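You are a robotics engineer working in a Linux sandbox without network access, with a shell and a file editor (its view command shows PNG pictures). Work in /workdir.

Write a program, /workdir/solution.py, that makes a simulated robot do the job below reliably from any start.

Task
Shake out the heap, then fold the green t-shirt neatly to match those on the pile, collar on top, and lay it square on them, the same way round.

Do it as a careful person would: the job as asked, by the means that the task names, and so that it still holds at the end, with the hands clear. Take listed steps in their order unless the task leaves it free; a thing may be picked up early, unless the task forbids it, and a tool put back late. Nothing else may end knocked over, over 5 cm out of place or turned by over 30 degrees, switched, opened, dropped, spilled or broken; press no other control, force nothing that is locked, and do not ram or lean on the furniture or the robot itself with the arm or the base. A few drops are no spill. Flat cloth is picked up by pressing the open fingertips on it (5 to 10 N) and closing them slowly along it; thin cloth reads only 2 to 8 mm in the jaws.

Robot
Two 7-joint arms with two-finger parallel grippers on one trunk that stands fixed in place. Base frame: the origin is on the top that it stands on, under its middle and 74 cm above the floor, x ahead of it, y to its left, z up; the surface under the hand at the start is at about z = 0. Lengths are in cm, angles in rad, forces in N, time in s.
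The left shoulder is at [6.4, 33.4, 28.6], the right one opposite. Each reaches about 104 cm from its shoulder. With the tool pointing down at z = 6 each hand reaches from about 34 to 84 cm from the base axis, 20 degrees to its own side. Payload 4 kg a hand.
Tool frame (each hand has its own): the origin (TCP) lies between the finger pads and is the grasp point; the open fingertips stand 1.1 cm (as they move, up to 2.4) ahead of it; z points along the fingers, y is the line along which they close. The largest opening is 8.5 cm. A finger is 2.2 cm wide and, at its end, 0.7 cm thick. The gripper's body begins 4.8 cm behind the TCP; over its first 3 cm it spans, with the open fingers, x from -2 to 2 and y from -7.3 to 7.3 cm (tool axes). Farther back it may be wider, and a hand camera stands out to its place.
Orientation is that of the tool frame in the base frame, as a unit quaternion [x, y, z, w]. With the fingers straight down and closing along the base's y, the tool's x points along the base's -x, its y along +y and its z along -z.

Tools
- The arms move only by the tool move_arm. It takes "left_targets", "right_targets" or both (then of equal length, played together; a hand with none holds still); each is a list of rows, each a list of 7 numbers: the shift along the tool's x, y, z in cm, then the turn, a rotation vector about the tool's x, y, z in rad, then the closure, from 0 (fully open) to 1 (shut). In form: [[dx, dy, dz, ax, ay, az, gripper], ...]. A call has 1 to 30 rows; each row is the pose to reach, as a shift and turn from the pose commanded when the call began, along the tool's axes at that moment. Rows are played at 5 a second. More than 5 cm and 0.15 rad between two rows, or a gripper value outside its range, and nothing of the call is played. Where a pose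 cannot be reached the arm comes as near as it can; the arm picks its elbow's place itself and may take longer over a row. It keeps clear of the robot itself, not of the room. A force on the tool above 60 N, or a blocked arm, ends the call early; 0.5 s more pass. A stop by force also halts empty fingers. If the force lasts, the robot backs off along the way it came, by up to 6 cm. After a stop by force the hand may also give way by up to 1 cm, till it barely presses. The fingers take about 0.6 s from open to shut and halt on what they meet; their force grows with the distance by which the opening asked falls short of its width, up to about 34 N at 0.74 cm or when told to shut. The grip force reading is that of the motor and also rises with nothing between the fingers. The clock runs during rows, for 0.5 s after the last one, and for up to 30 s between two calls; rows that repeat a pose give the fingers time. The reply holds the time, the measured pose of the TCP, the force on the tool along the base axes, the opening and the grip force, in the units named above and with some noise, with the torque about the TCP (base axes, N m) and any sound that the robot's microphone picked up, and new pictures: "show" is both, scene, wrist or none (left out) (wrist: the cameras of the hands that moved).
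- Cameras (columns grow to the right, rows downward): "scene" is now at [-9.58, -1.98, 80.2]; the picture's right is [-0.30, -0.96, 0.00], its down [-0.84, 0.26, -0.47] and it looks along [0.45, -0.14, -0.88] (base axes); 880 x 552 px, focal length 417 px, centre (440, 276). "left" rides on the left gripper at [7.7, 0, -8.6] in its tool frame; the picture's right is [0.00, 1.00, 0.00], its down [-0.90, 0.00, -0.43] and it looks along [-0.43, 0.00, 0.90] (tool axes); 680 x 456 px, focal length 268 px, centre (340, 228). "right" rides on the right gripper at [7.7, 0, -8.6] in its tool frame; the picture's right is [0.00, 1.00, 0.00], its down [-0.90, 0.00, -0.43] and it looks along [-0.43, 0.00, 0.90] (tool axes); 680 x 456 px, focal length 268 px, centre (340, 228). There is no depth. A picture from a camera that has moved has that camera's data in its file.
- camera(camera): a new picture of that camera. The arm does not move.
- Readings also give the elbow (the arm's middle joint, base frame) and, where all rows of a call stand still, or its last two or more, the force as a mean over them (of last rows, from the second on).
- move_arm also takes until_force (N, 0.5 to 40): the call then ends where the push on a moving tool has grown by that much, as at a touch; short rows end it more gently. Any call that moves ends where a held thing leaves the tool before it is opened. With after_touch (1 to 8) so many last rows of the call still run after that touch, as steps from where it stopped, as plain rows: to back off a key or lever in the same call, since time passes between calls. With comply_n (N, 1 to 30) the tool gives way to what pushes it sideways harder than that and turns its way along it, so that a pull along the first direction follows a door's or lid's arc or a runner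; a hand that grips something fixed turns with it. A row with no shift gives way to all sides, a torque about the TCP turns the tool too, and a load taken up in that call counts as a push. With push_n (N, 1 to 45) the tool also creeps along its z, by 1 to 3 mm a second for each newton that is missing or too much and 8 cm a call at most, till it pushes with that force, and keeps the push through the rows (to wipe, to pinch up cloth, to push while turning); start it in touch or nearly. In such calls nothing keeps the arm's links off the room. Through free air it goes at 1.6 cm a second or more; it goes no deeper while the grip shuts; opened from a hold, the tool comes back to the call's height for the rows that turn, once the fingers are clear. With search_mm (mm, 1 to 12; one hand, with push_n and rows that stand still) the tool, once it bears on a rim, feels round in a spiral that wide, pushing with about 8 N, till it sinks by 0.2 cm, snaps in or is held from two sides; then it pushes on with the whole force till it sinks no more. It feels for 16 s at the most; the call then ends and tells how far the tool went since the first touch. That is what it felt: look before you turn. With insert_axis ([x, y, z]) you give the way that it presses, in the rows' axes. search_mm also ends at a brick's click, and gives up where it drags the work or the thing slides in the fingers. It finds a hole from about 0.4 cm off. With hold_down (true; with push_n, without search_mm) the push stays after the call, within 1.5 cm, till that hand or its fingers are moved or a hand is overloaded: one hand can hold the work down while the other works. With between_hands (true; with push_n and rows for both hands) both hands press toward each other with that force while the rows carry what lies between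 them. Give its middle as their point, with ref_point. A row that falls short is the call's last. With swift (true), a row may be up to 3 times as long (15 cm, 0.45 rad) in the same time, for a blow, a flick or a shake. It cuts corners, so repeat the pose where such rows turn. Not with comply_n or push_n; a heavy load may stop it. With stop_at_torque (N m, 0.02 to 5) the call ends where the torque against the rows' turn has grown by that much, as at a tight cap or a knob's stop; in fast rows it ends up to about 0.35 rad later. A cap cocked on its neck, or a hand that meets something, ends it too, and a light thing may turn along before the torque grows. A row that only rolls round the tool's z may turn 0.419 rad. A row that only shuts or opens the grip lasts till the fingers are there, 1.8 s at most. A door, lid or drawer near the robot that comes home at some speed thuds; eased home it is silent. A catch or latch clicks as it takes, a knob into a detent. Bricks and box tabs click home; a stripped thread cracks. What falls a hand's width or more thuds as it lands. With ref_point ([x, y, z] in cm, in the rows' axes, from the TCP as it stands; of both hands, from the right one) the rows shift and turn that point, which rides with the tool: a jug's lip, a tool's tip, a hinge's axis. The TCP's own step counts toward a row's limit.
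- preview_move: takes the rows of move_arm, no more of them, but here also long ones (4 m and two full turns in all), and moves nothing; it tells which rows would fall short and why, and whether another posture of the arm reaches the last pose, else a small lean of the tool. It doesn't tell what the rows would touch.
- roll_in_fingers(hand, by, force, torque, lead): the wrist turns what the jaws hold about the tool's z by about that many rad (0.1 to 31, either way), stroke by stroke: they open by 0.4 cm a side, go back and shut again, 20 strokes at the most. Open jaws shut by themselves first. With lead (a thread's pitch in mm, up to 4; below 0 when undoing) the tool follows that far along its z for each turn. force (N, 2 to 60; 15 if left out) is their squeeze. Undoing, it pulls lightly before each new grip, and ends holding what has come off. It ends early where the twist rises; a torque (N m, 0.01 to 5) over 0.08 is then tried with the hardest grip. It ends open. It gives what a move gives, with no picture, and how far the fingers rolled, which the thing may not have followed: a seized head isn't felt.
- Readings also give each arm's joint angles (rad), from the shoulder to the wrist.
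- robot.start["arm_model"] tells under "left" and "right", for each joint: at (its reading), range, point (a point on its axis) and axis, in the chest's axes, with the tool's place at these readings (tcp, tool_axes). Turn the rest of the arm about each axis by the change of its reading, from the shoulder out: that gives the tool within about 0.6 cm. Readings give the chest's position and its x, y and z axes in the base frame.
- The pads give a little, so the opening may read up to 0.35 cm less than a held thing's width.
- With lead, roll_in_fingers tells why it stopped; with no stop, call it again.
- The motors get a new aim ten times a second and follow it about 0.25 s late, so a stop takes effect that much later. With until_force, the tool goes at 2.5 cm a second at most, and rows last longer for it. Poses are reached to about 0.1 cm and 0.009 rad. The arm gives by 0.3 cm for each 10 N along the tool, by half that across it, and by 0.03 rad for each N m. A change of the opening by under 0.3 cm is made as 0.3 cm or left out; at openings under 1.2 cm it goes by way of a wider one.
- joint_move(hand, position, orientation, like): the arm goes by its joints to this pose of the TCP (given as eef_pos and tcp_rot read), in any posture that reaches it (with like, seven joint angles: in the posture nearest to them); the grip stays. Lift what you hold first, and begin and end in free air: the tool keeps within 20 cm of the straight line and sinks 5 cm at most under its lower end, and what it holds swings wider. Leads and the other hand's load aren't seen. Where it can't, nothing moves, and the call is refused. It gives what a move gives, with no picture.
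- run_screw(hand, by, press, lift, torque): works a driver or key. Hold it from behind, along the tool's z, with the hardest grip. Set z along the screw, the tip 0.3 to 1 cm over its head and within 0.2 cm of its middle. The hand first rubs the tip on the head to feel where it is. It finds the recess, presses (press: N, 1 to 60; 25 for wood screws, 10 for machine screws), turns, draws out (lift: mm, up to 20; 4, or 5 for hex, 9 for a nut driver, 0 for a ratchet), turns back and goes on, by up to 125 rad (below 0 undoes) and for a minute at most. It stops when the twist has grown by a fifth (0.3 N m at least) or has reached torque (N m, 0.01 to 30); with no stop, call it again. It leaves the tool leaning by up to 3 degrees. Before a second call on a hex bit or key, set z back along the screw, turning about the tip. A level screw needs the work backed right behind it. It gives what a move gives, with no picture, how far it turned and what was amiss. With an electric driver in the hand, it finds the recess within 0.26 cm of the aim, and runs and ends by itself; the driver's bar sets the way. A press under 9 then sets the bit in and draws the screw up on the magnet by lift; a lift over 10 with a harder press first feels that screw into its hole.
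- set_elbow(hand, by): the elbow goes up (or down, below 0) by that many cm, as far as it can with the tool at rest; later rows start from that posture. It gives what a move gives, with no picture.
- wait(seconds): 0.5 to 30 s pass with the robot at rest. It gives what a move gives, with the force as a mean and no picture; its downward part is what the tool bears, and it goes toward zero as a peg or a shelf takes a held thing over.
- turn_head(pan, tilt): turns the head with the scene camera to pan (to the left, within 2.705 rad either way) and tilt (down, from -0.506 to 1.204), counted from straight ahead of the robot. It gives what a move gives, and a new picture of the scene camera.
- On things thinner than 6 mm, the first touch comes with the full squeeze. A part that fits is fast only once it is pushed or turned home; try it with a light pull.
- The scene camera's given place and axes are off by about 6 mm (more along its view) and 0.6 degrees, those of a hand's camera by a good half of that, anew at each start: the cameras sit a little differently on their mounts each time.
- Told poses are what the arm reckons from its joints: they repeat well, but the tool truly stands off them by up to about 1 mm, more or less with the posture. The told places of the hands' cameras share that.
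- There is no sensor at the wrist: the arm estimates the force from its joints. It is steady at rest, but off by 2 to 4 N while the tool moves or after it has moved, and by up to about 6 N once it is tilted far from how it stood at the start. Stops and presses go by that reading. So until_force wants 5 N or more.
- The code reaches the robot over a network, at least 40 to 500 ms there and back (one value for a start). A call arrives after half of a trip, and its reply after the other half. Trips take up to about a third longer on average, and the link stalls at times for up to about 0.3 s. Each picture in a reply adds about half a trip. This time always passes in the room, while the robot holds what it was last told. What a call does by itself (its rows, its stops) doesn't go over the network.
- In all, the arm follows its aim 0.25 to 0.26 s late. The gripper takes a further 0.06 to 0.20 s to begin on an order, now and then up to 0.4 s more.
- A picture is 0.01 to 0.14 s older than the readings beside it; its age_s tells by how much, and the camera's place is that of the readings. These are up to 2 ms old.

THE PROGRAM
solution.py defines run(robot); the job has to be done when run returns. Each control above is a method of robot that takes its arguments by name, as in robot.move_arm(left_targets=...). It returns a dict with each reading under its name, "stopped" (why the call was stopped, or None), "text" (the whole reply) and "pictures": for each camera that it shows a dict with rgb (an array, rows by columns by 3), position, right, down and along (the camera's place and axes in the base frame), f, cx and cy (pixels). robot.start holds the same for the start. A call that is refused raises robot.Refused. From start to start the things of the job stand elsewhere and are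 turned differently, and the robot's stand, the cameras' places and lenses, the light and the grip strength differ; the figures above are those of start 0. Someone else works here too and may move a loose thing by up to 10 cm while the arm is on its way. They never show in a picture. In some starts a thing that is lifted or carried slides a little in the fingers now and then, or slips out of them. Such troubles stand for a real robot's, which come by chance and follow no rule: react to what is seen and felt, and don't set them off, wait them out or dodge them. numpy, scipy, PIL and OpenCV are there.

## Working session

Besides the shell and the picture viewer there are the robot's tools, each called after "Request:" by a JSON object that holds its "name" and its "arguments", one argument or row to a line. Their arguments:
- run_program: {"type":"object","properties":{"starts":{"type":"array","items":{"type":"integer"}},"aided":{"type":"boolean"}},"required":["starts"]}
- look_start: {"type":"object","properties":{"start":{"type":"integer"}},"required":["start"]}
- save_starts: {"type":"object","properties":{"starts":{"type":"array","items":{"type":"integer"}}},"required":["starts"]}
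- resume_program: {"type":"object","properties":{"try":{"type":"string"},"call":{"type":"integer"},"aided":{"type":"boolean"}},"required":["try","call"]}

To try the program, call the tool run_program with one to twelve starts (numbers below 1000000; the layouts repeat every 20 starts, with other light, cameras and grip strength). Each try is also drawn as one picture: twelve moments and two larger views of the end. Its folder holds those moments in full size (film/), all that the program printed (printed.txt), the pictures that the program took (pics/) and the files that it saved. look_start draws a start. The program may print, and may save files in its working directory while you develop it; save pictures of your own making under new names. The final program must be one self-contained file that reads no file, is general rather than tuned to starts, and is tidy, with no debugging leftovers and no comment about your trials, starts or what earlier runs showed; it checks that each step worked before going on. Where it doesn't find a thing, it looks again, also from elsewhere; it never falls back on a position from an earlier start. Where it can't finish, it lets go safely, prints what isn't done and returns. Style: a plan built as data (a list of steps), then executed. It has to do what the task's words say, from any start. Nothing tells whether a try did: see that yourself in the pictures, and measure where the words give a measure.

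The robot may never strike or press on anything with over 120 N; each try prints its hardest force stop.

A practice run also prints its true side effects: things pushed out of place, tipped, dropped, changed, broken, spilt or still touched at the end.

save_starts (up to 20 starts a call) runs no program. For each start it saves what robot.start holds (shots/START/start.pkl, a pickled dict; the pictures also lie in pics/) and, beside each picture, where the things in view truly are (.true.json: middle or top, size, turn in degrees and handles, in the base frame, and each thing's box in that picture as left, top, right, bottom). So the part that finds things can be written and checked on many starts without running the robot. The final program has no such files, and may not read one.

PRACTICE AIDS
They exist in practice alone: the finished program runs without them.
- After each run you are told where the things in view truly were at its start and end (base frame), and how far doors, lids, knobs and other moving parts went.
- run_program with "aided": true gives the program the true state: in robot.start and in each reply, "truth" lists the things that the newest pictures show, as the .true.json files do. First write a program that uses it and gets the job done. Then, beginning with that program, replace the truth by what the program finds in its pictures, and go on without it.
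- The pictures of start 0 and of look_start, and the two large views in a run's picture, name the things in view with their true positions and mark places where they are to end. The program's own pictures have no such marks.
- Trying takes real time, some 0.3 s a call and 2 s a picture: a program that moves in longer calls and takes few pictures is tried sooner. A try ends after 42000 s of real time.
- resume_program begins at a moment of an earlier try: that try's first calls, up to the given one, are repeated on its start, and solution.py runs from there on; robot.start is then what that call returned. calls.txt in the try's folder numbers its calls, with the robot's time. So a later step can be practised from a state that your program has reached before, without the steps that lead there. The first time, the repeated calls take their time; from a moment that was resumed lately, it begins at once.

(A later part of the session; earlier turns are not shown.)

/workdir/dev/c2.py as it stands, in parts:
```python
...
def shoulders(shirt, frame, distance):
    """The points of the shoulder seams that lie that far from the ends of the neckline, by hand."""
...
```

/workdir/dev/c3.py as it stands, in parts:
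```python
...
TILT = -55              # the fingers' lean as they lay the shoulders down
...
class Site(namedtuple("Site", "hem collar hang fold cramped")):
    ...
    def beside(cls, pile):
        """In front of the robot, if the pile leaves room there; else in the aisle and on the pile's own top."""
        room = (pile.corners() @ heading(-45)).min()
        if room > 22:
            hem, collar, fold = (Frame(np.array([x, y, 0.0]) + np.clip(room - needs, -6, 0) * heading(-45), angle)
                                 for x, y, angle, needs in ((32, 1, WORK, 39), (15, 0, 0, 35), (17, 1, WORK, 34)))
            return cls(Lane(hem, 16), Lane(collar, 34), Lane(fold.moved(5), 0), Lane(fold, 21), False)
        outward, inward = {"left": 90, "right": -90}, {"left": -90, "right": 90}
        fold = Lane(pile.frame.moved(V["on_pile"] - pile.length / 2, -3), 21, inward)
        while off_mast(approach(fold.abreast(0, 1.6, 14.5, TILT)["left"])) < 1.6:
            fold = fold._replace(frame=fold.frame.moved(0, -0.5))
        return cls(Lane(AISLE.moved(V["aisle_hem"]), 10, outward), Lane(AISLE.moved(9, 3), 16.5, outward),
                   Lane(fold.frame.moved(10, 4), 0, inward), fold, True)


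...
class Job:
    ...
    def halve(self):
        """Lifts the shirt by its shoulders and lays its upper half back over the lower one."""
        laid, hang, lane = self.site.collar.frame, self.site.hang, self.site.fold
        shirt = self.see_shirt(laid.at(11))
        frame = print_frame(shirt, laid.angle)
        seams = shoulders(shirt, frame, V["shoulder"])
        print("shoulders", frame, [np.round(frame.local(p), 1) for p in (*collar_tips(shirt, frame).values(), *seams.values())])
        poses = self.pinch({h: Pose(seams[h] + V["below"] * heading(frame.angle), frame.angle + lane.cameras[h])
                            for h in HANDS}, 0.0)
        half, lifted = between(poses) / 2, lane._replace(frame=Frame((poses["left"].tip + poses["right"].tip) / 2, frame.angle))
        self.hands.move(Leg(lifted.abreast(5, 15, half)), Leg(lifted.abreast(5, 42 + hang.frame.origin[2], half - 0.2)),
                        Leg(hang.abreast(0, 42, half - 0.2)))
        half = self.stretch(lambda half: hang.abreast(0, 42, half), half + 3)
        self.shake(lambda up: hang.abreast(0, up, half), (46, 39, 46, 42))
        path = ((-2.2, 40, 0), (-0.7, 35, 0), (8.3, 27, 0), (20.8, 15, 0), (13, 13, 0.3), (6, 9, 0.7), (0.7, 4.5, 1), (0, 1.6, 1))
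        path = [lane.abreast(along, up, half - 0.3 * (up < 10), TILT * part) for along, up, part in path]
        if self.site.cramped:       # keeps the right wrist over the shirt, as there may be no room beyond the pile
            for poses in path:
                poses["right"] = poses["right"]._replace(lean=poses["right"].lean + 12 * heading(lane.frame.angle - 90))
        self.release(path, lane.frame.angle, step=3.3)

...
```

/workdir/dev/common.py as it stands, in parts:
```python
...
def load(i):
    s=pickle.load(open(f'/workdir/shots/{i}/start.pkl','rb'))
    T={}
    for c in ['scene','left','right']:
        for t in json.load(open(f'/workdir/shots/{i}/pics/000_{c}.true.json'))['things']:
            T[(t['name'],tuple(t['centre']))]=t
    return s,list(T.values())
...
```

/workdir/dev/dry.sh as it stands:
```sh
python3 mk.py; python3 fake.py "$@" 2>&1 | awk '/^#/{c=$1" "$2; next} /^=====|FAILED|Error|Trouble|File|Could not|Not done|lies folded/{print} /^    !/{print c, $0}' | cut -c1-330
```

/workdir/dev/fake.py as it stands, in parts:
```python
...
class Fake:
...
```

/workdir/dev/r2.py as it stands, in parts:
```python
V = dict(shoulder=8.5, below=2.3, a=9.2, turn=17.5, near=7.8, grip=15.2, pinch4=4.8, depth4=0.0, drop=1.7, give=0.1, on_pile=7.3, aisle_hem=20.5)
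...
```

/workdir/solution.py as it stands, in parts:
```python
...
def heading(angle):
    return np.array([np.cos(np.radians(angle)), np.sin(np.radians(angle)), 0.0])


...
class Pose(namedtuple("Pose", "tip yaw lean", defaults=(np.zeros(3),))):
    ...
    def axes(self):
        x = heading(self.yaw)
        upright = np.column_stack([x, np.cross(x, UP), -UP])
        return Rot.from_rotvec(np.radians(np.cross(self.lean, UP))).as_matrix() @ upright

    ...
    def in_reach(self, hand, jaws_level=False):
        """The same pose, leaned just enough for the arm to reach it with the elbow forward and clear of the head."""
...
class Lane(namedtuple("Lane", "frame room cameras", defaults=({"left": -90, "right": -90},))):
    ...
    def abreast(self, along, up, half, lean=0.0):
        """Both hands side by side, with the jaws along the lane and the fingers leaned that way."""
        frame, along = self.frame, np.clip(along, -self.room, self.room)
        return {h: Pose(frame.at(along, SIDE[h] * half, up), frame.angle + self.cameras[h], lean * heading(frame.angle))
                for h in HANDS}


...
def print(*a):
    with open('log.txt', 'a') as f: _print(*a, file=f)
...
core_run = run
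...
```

```bash
cd /workdir/dev; cat > t4.py <<'E'
import sys; sys.path.insert(0,'/workdir')
import solution as S, numpy as np
from fake import *
np.set_printoptions(precision=1,suppress=True)
S.print=lambda *a:None
for i in (4,8):
    f=Fake(i); job=S.core_run(f)
    lane=job.site.fold; print(i,job.pile,lane.frame, job.site.hang.frame)
    half=14
    path = ((-2.2, 40, 0), (-0.7, 35, 0), (8.3, 27, 0), (20.8, 15, 0), (13, 13, 0.3), (6, 9, 0.7), (0.7, 4.5, 1), (0, 1.6, 1))
    for al,up,part in path:
        p=lane.abreast(al,up,half,S.TILT*part)['right']; p=p._replace(lean=p.lean+12*S.heading(lane.frame.angle-90)); r=p.in_reach('right')
        w=r.tcp-31*r.axes[:,2]; print(p.tip,p.lean,r.lean,w,'u',(w[0]-w[1])/2**.5)
E
python3 t4.py
```

```text
4 Block(frame=Frame(origin=array([16.4, -9.3,  6.1]), angle=50.0), length=np.float64(22.16429660959191), width=np.float64(18.03889660849084)) Frame(origin=array([ 19. , -16.3,   6.1]), angle=50.0) Frame(origin=array([22.3, -6.1,  6.1]), angle=50.0)
[ 28.3 -27.   46.1] [ 9.2 -7.7  0. ] [ -3.3 -11.3   0. ] [ 30.2 -20.5  78.8] u 35.80166657743942
[ 29.2 -25.9  41.1] [ 9.2 -7.7  0. ] [ -3.2 -11.8   0. ] [ 31.1 -19.1  73.8] u 35.441671785751545
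[ 35.  -19.   33.1] [ 9.2 -7.7  0. ] [ 9.2 -7.7  0. ] [ 29.7 -14.5  65.8] u 31.268054123341635
[43.1 -9.4 21.1] [ 9.2 -7.7  0. ] [ 9.2 -7.7  0. ] [37.7 -4.9 53.8] u 30.178607338995903
[ 38.  -15.4  19.1] [ -1.4 -20.4   0. ] [ -1.4 -20.4   0. ] [38.8 -3.8 50.4] u 30.133219359663038
[ 33.5 -20.7  15.1] [-15.6 -37.2   0. ] [-15.6 -37.2   0. ] [41.9 -0.8 40.6] u 30.180447054906047
[ 30.1 -24.8  10.6] [-26.2 -49.8   0. ] [-26.2 -49.8   0. ] [43.  -0.2 29.2] u 30.58190623180021
[ 29.7 -25.3   7.7] [-26.2 -49.8   0. ] [-26.2 -49.8   0. ] [42.6 -0.7 26.3] u 30.642915251723576
8 Block(frame=Frame(origin=array([22.3, -3. ,  6.3]), angle=56.5), length=np.float64(22.123890676243207), width=np.float64(17.995197718908997)) Frame(origin=array([22.7, -7.8,  6.3]), angle=56.5) Frame(origin=array([24.9,  2.8,  6.3]), angle=56.5)
[ 33.2 -17.3  46.3] [10.  -6.6  0. ] [10.  -6.6  0. ] [ 27.4 -13.5  79. ] u 28.89050583710752
[ 34.  -16.1  41.3] [10.  -6.6  0. ] [10.  -6.6  0. ] [ 28.2 -12.2  74. ] u 28.591453935481724
[39.  -8.6 33.3] [10.  -6.6  0. ] [10.  -6.6  0. ] [33.2 -4.7 66. ] u 26.797142525726944
[45.9  1.9 21.3] [10.  -6.6  0. ] [10.  -6.6  0. ] [40.1  5.7 54. ] u 24.305043345511976
[41.6 -4.6 19.3] [  0.9 -20.4   0. ] [  0.9 -20.4   0. ] [41.   7.  50.6] u 24.076701475289486
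[ 37.7 -10.5  15.3] [-11.2 -38.7   0. ] [-11.2 -38.7   0. ] [43.7 10.3 40.8] u 23.64372674146884
[ 34.8 -14.9  10.8] [-20.3 -52.5   0. ] [-20.3 -52.5   0. ] [44.8 11.  29.3] u 23.901003641741596
[ 34.4 -15.5   7.9] [-20.3 -52.5   0. ] [-20.3 -52.5   0. ] [44.4 10.4 26.4] u 24.04056119583364
```

Request:
{"name": "look_start", "arguments": {
  "start": 4
}}

```text
t: 0.0
left_eef_pos: [46.38, 58.44, 31.11]
left_tcp_rot: [0.0, 1.0, 0.0, 0.0]
left_force: [0.0, 0.0, 0.0]
left_torque: [0.0, 0.0, 0.0]
left_width: 8.53
left_grip_force: 0.1
left_joint angles: [-0.159, 0.447, 0.653, 1.344, -0.267, 1.44, -2.342]
left_elbow: [24.19, 36.59, 66.4]
right_eef_pos: [37.11, 6.32, 33.63]
right_tcp_rot: [0.0, 1.0, 0.0, -0.001]
right_force: [0.0, 0.0, 0.0]
right_torque: [0.0, 0.0, 0.0]
right_width: 8.53
right_grip_force: 0.0
right_joint angles: [0.906, 0.461, 0.014, 1.162, -0.007, 1.517, 2.248]
right_elbow: [17.98, -18.61, 66.31]
chest position: [-0.01, 0.0, 28.59]
chest axes: [[1.0, -0.0002, 0.0], [0.0002, 1.0, 0.0], [0.0, 0.0, 1.0]]
head pan, tilt: [1.189, 1.201]
pictures: runs/010_start4/pics/000_scene.png, runs/010_start4/pics/000_right.png, runs/010_start4/pics/000_left.png
```

View /workdir/runs/010_start4/pics/000_scene.png

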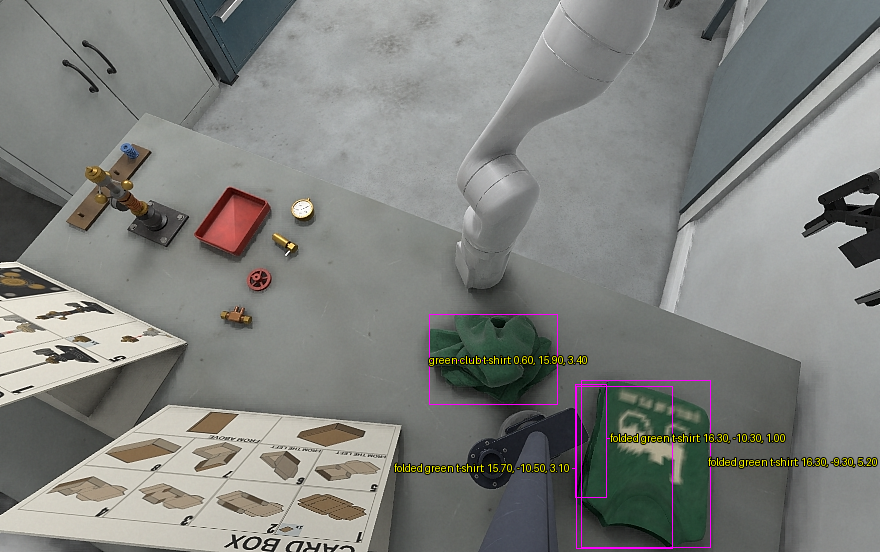

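```bash
cd /workdir; cat shots/4/pics/000_scene.true.json | python3 -c "
import json,sys
for t in json.load(sys.stdin): print(t)" 2>/dev/null | cut -c1-300; cat dev/l48.py
```

```text
time_s
things
from common import *
ims=[];im2=[]
for i in (4,8):
    s,sh,pl=truth(i); p=s['pictures']['scene']
    ims.append(gm(p['rgb'])); im2.append(gm(ortho(p,-45,70,-60,70,6.5)))
    print(i,sh['centre'],sh['corners'],sh['neck'],pl['centre'],pl['yaw'],s['head pan, tilt'],s['left_eef_pos'],s['right_eef_pos'],p['position'],[t['name'] for t in load(i)[1]])
save('/workdir/pics/a.png',tile(ims+im2,2))
```

```bash
cd /workdir/dev; python3 - <<'E'
s=open('c3.py').read()
s=s.replace('fold.abreast(0, 1.6, 14.5, TILT)','fold.abreast(0, 1.6, 13, TILT)')
s=s.replace('seams = shoulders(shirt, frame, V["shoulder"])','seams = shoulders(shirt, frame, 7.0 if self.site.cramped else V["shoulder"])')
open('c3.py','w').write(s)
E
sh dry.sh 4 8 12 17 18; python3 t4.py | head -4; cat lg.py v8.py fin.py e9.py
```

```text
===== 4
#50 halve     ! row 15/19 gap 1.5 Lcam-Rcam
#53 halve/release     ! row 3/26 gap 1.5 rightwrist-endwall
#62 stack     ! row 8/16 gap 1.6 Lwrist-Rcam
#63 stack     ! row 8/9 gap 1.9 Lwrist-Rcam
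#64 stack/release     ! row 0/12 gap 2.0 Lwrist-Rcam
#65 stack/release     ! row 6/7 gap 1.9 Lwrist-Rcam
#66 inspect     ! row 0/3 gap 1.9 Lwrist-Rcam
The shirt lies folded on the pile.
===== 8
#50 halve     ! row 15/18 gap 1.8 Lcam-Rcam
The shirt lies folded on the pile.
===== 12
#61 stack     ! row 11/19 gap 1.8 Lwrist-Rcam
The shirt lies folded on the pile.
===== 17
#64 stack/release     ! row 6/7 gap 1.9 Lwrist-Rcam
#65 inspect     ! row 0/3 gap 1.9 Lwrist-Rcam
The shirt lies folded on the pile.
===== 18
#61 stack     ! row 13/19 gap 1.8 Lwrist-Rcam
The shirt lies folded on the pile.
4 Block(frame=Frame(origin=array([16.4, -9.3,  6.1]), angle=50.0), length=np.float64(22.16429660959191), width=np.float64(18.03889660849084)) Frame(origin=array([ 17.8, -15.4,   6.1]), angle=50.0) Frame(origin=array([21.2, -5.1,  6.1]), angle=50.0)
[ 27.1 -26.1  46.1] [ 9.2 -7.7  0. ] [ -4.9 -12.7   0. ] [ 30.  -18.7  78.6] u 34.43325015991871
[ 28.1 -24.9  41.1] [ 9.2 -7.7  0. ] [ -3.8 -12.8   0. ] [ 30.3 -17.5  73.6] u 33.81207684780625
[ 33.9 -18.   33.1] [ 9.2 -7.7  0. ] [ 9.2 -7.7  0. ] [ 28.5 -13.6  65.8] u 29.773762076204015
from v8 import *
import ast
def log(run):
    out=[]
    for l in open(f'/workdir/runs/{run}/log.txt'):
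        if l.startswith('#'): out.append(dict(tag=l.split()[1],name=l.split()[2],n=l.split()[0]))
        elif l.startswith('    T '):
            m=re.match(r'\s+T (\[.*?\]) (\[\[.*\]\]) (\[.*?\]) (.*)',l); out[-1].update(c=np.array(eval(m[1])),k=np.array(eval(m[2])),neck=np.array(eval(m[3])),open=float(m[4]))
        elif re.match(r'    [lr] p=',l):
            m=re.match(r'\s+(.) p=(\[.*?\]) F=(\[.*?\]) w=(\S+) g=(\S+) q=(\[.*\])',l); out[-1][m[1]]=dict(p=np.array(eval(m[2])),F=np.array(eval(m[3])),w=float(m[4]),g=float(m[5]),q=eval(m[6]))
    return out
if __name__=='__main__':
  for s in S8:
    L=log(f'008_start{s}')
    print('==',s,open(f'/workdir/runs/008_start{s}/log.txt').readline()[8:].replace("'",''),end='')
    for tag in('shake_out','spread','halve'):
        P=[e for e in L if e['tag']==tag+'/pinch' and e['name']=='move_arm'][0]; R=[e for e in L if e['tag']==tag+'/release']; S=[e for e in L if e['tag']==tag+'/stretch'][0]; K=[e for e in L if e['tag']==tag+'/shake'][0]
        print(f"  {tag:9} w {P['l']['w']:.2f} {P['r']['w']:.2f} stretchF {np.round(S['l']['F'][:2]-S['r']['F'][:2],1)} hang: hem z {K['k'][:2,2]} neck {K['neck'][2]} open {R[0].get('open')} {R[1].get('open')}",end='')
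        if tag=='halve':
            f=lambda p:np.round([(p-[17,1,0])@hd(25),(p-[17,1,0])@hd(115),p[2]],1)
            print(' hem',f(R[1]['k'][0]),f(R[1]['k'][1]),'neck',f(R[0]['neck']),f(R[1]['neck']),end='')
        print()
from common import *
import re,sys,os
def tagged(run):
    "[(tag, {cam: path})] in order"
    P=pics(run); G={}
    for p in P:
        b=os.path.basename(p); G.setdefault(int(b[:3]),{})[b[4:-4]]=p
    G=[G[k] for k in sorted(G) if k]
    L=[l.split() for l in open(f'/workdir/runs/{run}/log.txt') if l.startswith('#')]
    out=[]
    for l in L:
        tag,name=l[1],l[2]
        if 'REFUSED' in l: continue
        has=name in('turn_head','camera') or (name=='move_arm' and ('PIC' in l or (run<'009' and (tag.split('/')[-1] in('pinch','shake','release','stack')))))
        if has and G: out.append((tag+':'+name,G.pop(0)))
    return out
def get(run,tag,k=0,cam='right'):
    T=[g for t,g in tagged(run) if re.search(tag,t) and cam in g]
    return T[k][cam] if len(T)>k>=-len(T) else None
def top(path,c,a,half=26,res=8,z=.4,label=''):
    im=gm(rortho(loadpic(path),c,a,half,res,z),.6) if path else np.zeros((int(2*half*res),)*2+(3,),np.uint8)
    cv2.putText(im,label,(4,14),0,.5,(255,0,0),1); return im
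S8=[0,1,2,3,6,7,11,13,14,15,16,19]
if __name__=='__main__':
    save('/workdir/pics/a.png',tile([top(get(f'008_start{s}','^spread/see_shirt'),(27,0),25,label=str(s)) for s in S8],4))
    save('/workdir/pics/b.png',tile([top(get(f'008_start{s}','^halve/see_shirt'),(28,0),0,label=str(s)) for s in S8],4))
    save('/workdir/pics/c.png',tile([top(get(f'008_start{s}','^check_half/see_half'),(21,3),25,label=str(s)) for s in S8],4))
    save('/workdir/pics/d.png',tile([top(get(f'008_start{s}','^stack/see_half'),(21,3),25,label=str(s)) for s in S8],4))
from lg import *
def offs(run):
    l=[l for l in open(f'/workdir/runs/{run}/log.txt') if l.startswith('pile') and l.rstrip().endswith(']')][0]
    return np.array([float(x) for x in l[l.rindex('[')+1:l.rindex(']')].split()])
def pic(run,path):
    p=loadpic(path); o=offs(run); p['cx']+=o[0]; p['cy']+=o[1]; return p
def pile_end(run,s):
    P=[l for l in open(f'/workdir/runs/{run}/log.txt') if l.startswith('    P')]
    if P:
        m=re.match(r'\s+P (\[.*\]) (\S+)',P[-1]); return np.array(eval(m[1])),float(m[2])-90
    pl=truth(s%20)[2]; return np.array(pl['centre']),pl['yaw']-90
def final(pre,S,out='a',k=1,n=4,res=15):
    ims=[]
    for s in S:
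        r=f'{pre}_start{s}'; c,a=pile_end(r,s); path=get(r,'^inspect',k)
        if not path: continue
        im=gm(rortho(pic(r,path),c,a+180,15,res,c[2]+2.6),.6)
        Q=[rpx(c+x*hd(a)+y*hd(a+90),c,a+180,15,res) for x,y in((11.05,8.85),(11.05,-8.85),(-10.9,-8.85),(-10.9,8.85))]
        cv2.polylines(im,[np.array(Q)],True,(255,0,0),1); cv2.putText(im,str(s),(4,20),0,.7,(255,0,0),2); ims.append(im)
    save(f'/workdir/pics/{out}.png',tile(ims,n))
if __name__=='__main__':
    S=[0,1,2,3,5,6,7,9,10,11,15,19]
    final('009',S)
    save('/workdir/pics/b.png',tile([top(get(f'009_start{s}','^stack/see_shirt'),(21,3),25,24,9,label=str(s))[60:-50] for s in S],4))
    for s in S:
        print('==',s); os.system(rf"grep '^stretch\|^half-f\|^stack\|FAIL\|^shoulders' /workdir/runs/009_start{s}/log.txt | sed 's/Frame(origin=array//g; s/array//g' | cut -c1-250 | grep -v '^stack edge'")
        L=log(f'009_start{s}'); print('  G4 w',[(e['l']['w'],e['r']['w']) for e in L if e['tag'].startswith('stack') and 'l' in e and 'r' in e][:4],'open',max(e.get('open',0) for e in L))
from fin import *
import core12 as C
def edges(r,s,k=0):
    c,a=pile_end(r,s); p=pic(r,get(r,'^inspect',k)); sp=np.array([c[0],c[1],8.0])
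    P=C.printed(p,sp,reach=13); f=C.Frame(sp,a)
    Q=C.printed(p,sp+[0,0,1.6],reach=13); pf=C.print_frame(Q,a)
    L=np.array([-8,-4,0,4,8.]); W=np.array([-7,0,7.])
    return dict(print=np.r_[f.local(pf.origin),pf.angle-a],fold=P.edge(f,W),collar=P.edge(f.turned(180),[5,0,-5]),left=P.edge(f.turned(90),-L),right=P.edge(f.turned(-90),L))
if __name__=='__main__':
  np.set_printoptions(precision=1,suppress=True,linewidth=200,floatmode='fixed')
  S=[0,1,2,3,5,6,7,9,10,11,15,19]; A=[]
  for s in S:
    r=f'009_start{s}'; e=edges(r,s); A.append(e); print(f'{s:2}',*[f'{k} {v}' for k,v in e.items()])
  print('mean',*[f'{k} {np.mean([e[k] for e in A],0)}' for k in A[0]]); print('sd  ',*[f'{k} {np.std([e[k] for e in A],0)}' for k in A[0]])
  for s in S:
    r=f'009_start{s}'; c,a=pile_end(r,s); ls=open(f'/workdir/runs/{r}/log.txt').read().split('\n')
    l=[l for l in ls if l.startswith('pile')][-1]; n=[float(x) for x in re.findall(r'-?\d+\.?\d*',l)]
    d=np.array(n[:3])-c
    print(s,'pile err along %.1f left %.1f top %.2f ang %.1f size'%(d@hd(a),d@hd(a+90),n[2],n[3]-a),np.round(n[4:6],1), re.sub(r'Frame\(origin=array|array','',[l for l in ls if l.startswith('half-f')][0])[12:230])
```

Request:
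{"name": "run_program", "arguments": {
  "starts": [44,48,52,57,58,53,54,56,40,41,43,47]
}}

```text
start 44: the program ran to its end; ended at 234 s after 71 calls; force stops 0; side effects: none; picture: runs/011_start44/film.png
truly, at the start (base frame, cm): green club t-shirt middle [0.6, 15.9, 3.4], its own corners (two of the hem, then the upper outer ends) [[7.7, 19.5, 0.1], [1.5, 15.9, 0.1], [-7.5, 23.3, 0.1], [8.4, 10.8, 0.1]], the middle of its top edge [-8.4, 14.9, 0.8], 20% lying open; folded green t-shirt middle [16.3, -9.3, 5.2], turned 140.0 degrees; folded green t-shirt middle [15.7, -10.5, 3.1], turned 142.0 degrees; folded green t-shirt middle [16.3, -10.3, 1.0], turned 139.0 degrees
truly, at the end (base frame, cm): green club t-shirt middle [16.6, -8.6, 7.6], its own corners (two of the hem, then the upper outer ends) [[10.7, -9.2, 7.0], [4.0, -10.3, 6.9], [18.3, -11.6, 7.7], [11.2, -9.9, 6.7]], the middle of its top edge [8.3, -16.1, 6.5], 27% lying open; folded green t-shirt middle [16.2, -9.3, 5.2], turned 141.0 degrees; folded green t-shirt middle [15.7, -10.5, 3.1], turned 142.0 degrees; folded green t-shirt middle [16.3, -10.3, 1.0], turned 139.0 degrees

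start 48: the program ran to its end; ended at 242 s after 73 calls; force stops 0; side effects: none; picture: runs/011_start48/film.png
truly, at the start (base frame, cm): green club t-shirt middle [-0.8, 15.7, 3.4], its own corners (two of the hem, then the upper outer ends) [[5.2, 21.0, 0.1], [0.1, 15.9, 0.1], [-10.5, 20.9, 0.1], [8.1, 12.7, 0.1]], the middle of its top edge [-9.3, 12.5, 0.8], 20% lying open; folded green t-shirt middle [22.3, -3.0, 5.2], turned 146.0 degrees; folded green t-shirt middle [21.8, -4.2, 3.1], turned 147.0 degrees; folded green t-shirt middle [22.6, -4.1, 1.0], turned 144.0 degrees
truly, at the end (base frame, cm): green club t-shirt middle [21.6, -1.8, 7.8], its own corners (two of the hem, then the upper outer ends) [[16.9, -8.0, 6.4], [12.4, -7.9, 7.1], [23.6, -4.6, 8.7], [24.5, -4.2, 6.7]], the middle of its top edge [15.2, -10.1, 7.4], 28% lying open; folded green t-shirt middle [22.2, -3.0, 5.2], turned 147.0 degrees

start 52: the program ran to its end; ended at 211 s after 71 calls; force stops 0; side effects: none; picture: runs/011_start52/film.png
truly, at the start (base frame, cm): green club t-shirt middle [27.5, -11.6, 3.4], its own corners (two of the hem, then the upper outer ends) [[30.7, -4.3, 0.1], [28.3, -11.1, 0.1], [16.6, -11.1, 0.1], [36.8, -10.5, 0.1]], the middle of its top edge [21.3, -18.1, 0.8], 20% lying open; folded green t-shirt middle [42.3, -28.6, 5.2], turned 162.0 degrees; folded green t-shirt middle [41.5, -29.2, 3.1], turned 163.0 degrees; folded green t-shirt middle [42.2, -28.8, 1.0], turned 161.0 degrees
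truly, at the end (base frame, cm): green club t-shirt middle [41.7, -28.0, 7.7], its own corners (two of the hem, then the upper outer ends) [[38.7, -37.0, 6.4], [36.5, -34.2, 7.1], [43.9, -30.4, 8.4], [38.5, -27.9, 6.3]], the middle of its top edge [39.1, -38.4, 7.0], 26% lying open; folded green t-shirt middle [42.3, -28.6, 5.2], turned 162.0 degrees; folded green t-shirt middle [41.5, -29.2, 3.1], turned 163.0 degrees; folded green t-shirt middle [42.2, -28.8, 1.0], turned 161.0 degrees

start 57: the program ran to its end; ended at 206 s after 71 calls; force stops 0; side effects: none; picture: runs/011_start57/film.png
truly, at the start (base frame, cm): green club t-shirt middle [25.0, -4.0, 3.4], its own corners (two of the hem, then the upper outer ends) [[31.0, 1.3, 0.1], [25.9, -3.8, 0.1], [15.4, 1.1, 0.1], [33.9, -7.0, 0.1]], the middle of its top edge [16.6, -7.2, 0.8], 20% lying open; folded green t-shirt middle [41.2, -30.8, 5.2], turned 131.0 degrees; folded green t-shirt middle [40.1, -31.2, 3.1], turned 132.0 degrees; folded green t-shirt middle [40.8, -31.0, 1.0], turned 130.0 degrees
truly, at the end (base frame, cm): green club t-shirt middle [41.4, -30.1, 7.6], its own corners (two of the hem, then the upper outer ends) [[36.3, -35.8, 6.7], [35.7, -34.8, 6.7], [41.6, -33.4, 7.9], [36.8, -27.3, 6.3]], the middle of its top edge [32.6, -38.4, 6.3], 28% lying open; folded green t-shirt middle [41.2, -30.7, 5.2], turned 131.0 degrees; folded green t-shirt middle [40.1, -31.2, 3.1], turned 132.0 degrees; folded green t-shirt middle [40.8, -31.0, 1.0], turned 130.0 degrees

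start 58: the program ran to its end; ended at 236 s after 70 calls; force stops 0; side effects: none; picture: runs/011_start58/film.png
truly, at the start (base frame, cm): green club t-shirt middle [26.4, -5.8, 3.4], its own corners (two of the hem, then the upper outer ends) [[29.5, 1.5, 0.1], [27.1, -5.3, 0.1], [15.5, -5.4, 0.1], [35.7, -4.6, 0.1]], the middle of its top edge [20.2, -12.4, 0.8], 20% lying open; folded green t-shirt middle [40.9, -30.1, 5.2], turned 154.0 degrees; folded green t-shirt middle [40.2, -30.9, 3.1], turned 155.0 degrees; folded green t-shirt middle [41.0, -30.7, 1.0], turned 153.0 degrees
truly, at the end (base frame, cm): green club t-shirt middle [41.1, -28.7, 7.6], its own corners (two of the hem, then the upper outer ends) [[37.7, -35.7, 6.4], [34.6, -36.7, 6.7], [43.8, -31.9, 7.8], [38.5, -27.3, 6.5]], the middle of its top edge [36.0, -38.1, 6.8], 27% lying open; folded green t-shirt middle [40.9, -30.0, 5.2], turned 154.0 degrees; folded green t-shirt middle [40.2, -30.9, 3.1], turned 155.0 degrees; folded green t-shirt middle [41.0, -30.7, 1.0], turned 153.0 degrees

start 53: the program ran to its end; ended at 267 s after 78 calls; force stops 0; side effects: none; picture: runs/011_start53/film.png
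truly, at the start (base frame, cm): green club t-shirt middle [21.3, -16.2, 3.4], its own corners (two of the hem, then the upper outer ends) [[27.1, -10.8, 0.1], [22.2, -16.0, 0.1], [11.5, -11.5, 0.1], [30.3, -18.9, 0.1]], the middle of its top edge [13.0, -19.7, 0.8], 20% lying open; folded green t-shirt middle [38.9, -32.8, 5.2], turned 141.0 degrees; folded green t-shirt middle [38.4, -34.0, 3.1], turned 142.0 degrees; folded green t-shirt middle [39.0, -33.8, 1.0], turned 140.0 degrees
truly, at the end (base frame, cm): green club t-shirt middle [39.2, -31.7, 7.6], its own corners (two of the hem, then the upper outer ends) [[34.9, -36.4, 6.4], [31.8, -37.7, 7.2], [40.5, -37.0, 7.6], [35.6, -28.7, 6.3]], the middle of its top edge [33.0, -40.9, 6.7], 27% lying open; folded green t-shirt middle [38.9, -32.8, 5.2], turned 141.0 degrees; folded green t-shirt middle [38.4, -34.0, 3.1], turned 142.0 degrees; folded green t-shirt middle [39.0, -33.8, 1.0], turned 140.0 degrees

start 54: the program ran to its end; ended at 243 s after 73 calls; force stops 0; side effects: none; picture: runs/011_start54/film.png
truly, at the start (base frame, cm): green club t-shirt middle [25.7, -14.2, 3.4], its own corners (two of the hem, then the upper outer ends) [[27.8, -6.4, 0.1], [26.4, -13.5, 0.1], [14.8, -15.2, 0.1], [34.8, -11.7, 0.1]], the middle of its top edge [20.4, -21.5, 0.8], 20% lying open; folded green t-shirt middle [35.7, -33.7, 5.2], turned 154.0 degrees; folded green t-shirt middle [35.0, -34.5, 3.1], turned 155.0 degrees; folded green t-shirt middle [35.9, -34.3, 1.0], turned 153.0 degrees
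truly, at the end (base frame, cm): green club t-shirt middle [35.5, -31.7, 7.4], its own corners (two of the hem, then the upper outer ends) [[34.8, -39.1, 6.4], [29.8, -39.6, 6.4], [36.1, -33.9, 7.8], [35.6, -31.0, 6.9]], the middle of its top edge [31.1, -42.2, 6.6], 30% lying open; folded green t-shirt middle [35.7, -33.7, 5.2], turned 154.0 degrees; folded green t-shirt middle [35.0, -34.5, 3.1], turned 155.0 degrees; folded green t-shirt middle [35.8, -34.4, 1.0], turned 153.0 degrees

start 56: the program ran to its end; ended at 206 s after 70 calls; force stops 0; side effects: none; picture: runs/011_start56/film.png
truly, at the start (base frame, cm): green club t-shirt middle [28.4, -9.5, 3.4], its own corners (two of the hem, then the upper outer ends) [[34.6, -4.3, 0.1], [29.4, -9.3, 0.1], [18.9, -4.1, 0.1], [37.2, -12.6, 0.1]], the middle of its top edge [19.9, -12.5, 0.8], 20% lying open; folded green t-shirt middle [40.4, -26.4, 5.2], turned 143.0 degrees; folded green t-shirt middle [39.9, -27.7, 3.1], turned 144.0 degrees; folded green t-shirt middle [40.6, -27.5, 1.0], turned 141.0 degrees
truly, at the end (base frame, cm): green club t-shirt middle [40.7, -26.1, 7.6], its own corners (two of the hem, then the upper outer ends) [[35.9, -31.8, 6.4], [35.1, -29.7, 7.0], [40.8, -28.5, 7.8], [35.8, -24.8, 6.3]], the middle of its top edge [33.8, -34.8, 6.7], 27% lying open; folded green t-shirt middle [40.9, -26.8, 5.2], turned 140.0 degrees; folded green t-shirt middle [40.1, -27.8, 3.1], turned 142.0 degrees; folded green t-shirt middle [40.6, -27.4, 1.0], turned 141.0 degrees

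start 40: the program ran to its end; ended at 210 s after 71 calls; force stops 0; side effects: none; picture: runs/011_start40/film.png
truly, at the start (base frame, cm): green club t-shirt middle [24.3, -17.7, 3.4], its own corners (two of the hem, then the upper outer ends) [[28.8, -11.1, 0.1], [25.2, -17.3, 0.1], [13.7, -15.3, 0.1], [33.7, -18.3, 0.1]], the middle of its top edge [17.0, -23.0, 0.8], 19% lying open; folded green t-shirt middle [42.0, -34.9, 5.2], turned 129.0 degrees; folded green t-shirt middle [40.8, -35.2, 3.1], turned 130.0 degrees; folded green t-shirt middle [41.5, -35.0, 1.0], turned 128.0 degrees
truly, at the end (base frame, cm): green club t-shirt middle [42.6, -34.1, 7.8], its own corners (two of the hem, then the upper outer ends) [[37.5, -39.4, 6.4], [35.4, -38.0, 7.3], [43.7, -37.6, 8.5], [40.3, -32.2, 6.4]], the middle of its top edge [34.1, -40.2, 7.6], 27% lying open; folded green t-shirt middle [42.0, -34.9, 5.2], turned 129.0 degrees; folded green t-shirt middle [40.8, -35.2, 3.1], turned 130.0 degrees; folded green t-shirt middle [41.5, -35.0, 1.0], turned 128.0 degrees

start 41: the program ran to its end; ended at 238 s after 71 calls; force stops 0; side effects: none; picture: runs/011_start41/film.png
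truly, at the start (base frame, cm): green club t-shirt middle [27.8, -10.8, 3.4], its own corners (two of the hem, then the upper outer ends) [[31.5, -3.8, 0.1], [28.5, -10.3, 0.1], [16.9, -9.5, 0.1], [37.1, -10.4, 0.1]], the middle of its top edge [21.0, -16.8, 0.8], 20% lying open; folded green t-shirt middle [45.5, -28.1, 5.2], turned 150.0 degrees; folded green t-shirt middle [44.9, -29.1, 3.1], turned 151.0 degrees; folded green t-shirt middle [45.8, -29.0, 1.0], turned 148.0 degrees
truly, at the end (base frame, cm): green club t-shirt middle [45.4, -27.2, 7.9], its own corners (two of the hem, then the upper outer ends) [[39.6, -31.9, 6.4], [37.8, -31.5, 6.7], [46.6, -28.6, 9.0], [41.0, -28.8, 6.3]], the middle of its top edge [40.9, -35.9, 7.2], 25% lying open; folded green t-shirt middle [45.5, -28.1, 5.2], turned 150.0 degrees; folded green t-shirt middle [44.9, -29.1, 3.1], turned 151.0 degrees; folded green t-shirt middle [45.8, -29.0, 1.0], turned 148.0 degrees

start 43: the program ran to its end; ended at 224 s after 71 calls; force stops 0; side effects: none; picture: runs/011_start43/film.png
truly, at the start (base frame, cm): green club t-shirt middle [25.9, -8.4, 3.4], its own corners (two of the hem, then the upper outer ends) [[32.9, -4.5, 0.1], [26.8, -8.4, 0.1], [17.5, -1.2, 0.1], [33.9, -13.2, 0.1]], the middle of its top edge [16.9, -9.6, 0.8], 20% lying open; folded green t-shirt middle [34.1, -32.6, 5.2], turned 160.0 degrees; folded green t-shirt middle [33.3, -33.2, 3.1], turned 161.0 degrees; folded green t-shirt middle [34.1, -32.8, 1.0], turned 159.0 degrees
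truly, at the end (base frame, cm): green club t-shirt middle [33.7, -31.3, 7.7], its own corners (two of the hem, then the upper outer ends) [[31.5, -38.3, 6.4], [26.1, -37.4, 7.0], [36.0, -33.9, 7.1], [30.5, -30.0, 6.4]], the middle of its top edge [29.7, -41.4, 6.7], 27% lying open; folded green t-shirt middle [34.1, -32.6, 5.2], turned 160.0 degrees; folded green t-shirt middle [33.3, -33.2, 3.1], turned 161.0 degrees; folded green t-shirt middle [34.1, -32.8, 1.0], turned 159.0 degrees

start 47: the program ran to its end; ended at 229 s after 71 calls; force stops 0; side effects: none; picture: runs/011_start47/film.png
truly, at the start (base frame, cm): green club t-shirt middle [28.4, -11.8, 3.4], its own corners (two of the hem, then the upper outer ends) [[33.9, -6.0, 0.1], [29.3, -11.6, 0.1], [18.3, -7.6, 0.1], [37.5, -14.0, 0.1]], the middle of its top edge [20.3, -15.8, 0.8], 20% lying open; folded green t-shirt middle [46.0, -32.2, 5.2], turned 152.0 degrees; folded green t-shirt middle [45.3, -33.1, 3.1], turned 153.0 degrees; folded green t-shirt middle [46.2, -33.0, 1.0], turned 151.0 degrees
truly, at the end (base frame, cm): green club t-shirt middle [45.8, -31.6, 7.8], its own corners (two of the hem, then the upper outer ends) [[42.6, -39.1, 6.4], [40.9, -36.4, 6.7], [47.5, -34.1, 7.5], [42.6, -30.7, 6.4]], the middle of its top edge [40.8, -40.9, 6.8], 27% lying open; folded green t-shirt middle [46.0, -32.2, 5.2], turned 152.0 degrees; folded green t-shirt middle [45.3, -33.1, 3.1], turned 153.0 degrees; folded green t-shirt middle [46.2, -33.0, 1.0], turned 151.0 degrees
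```

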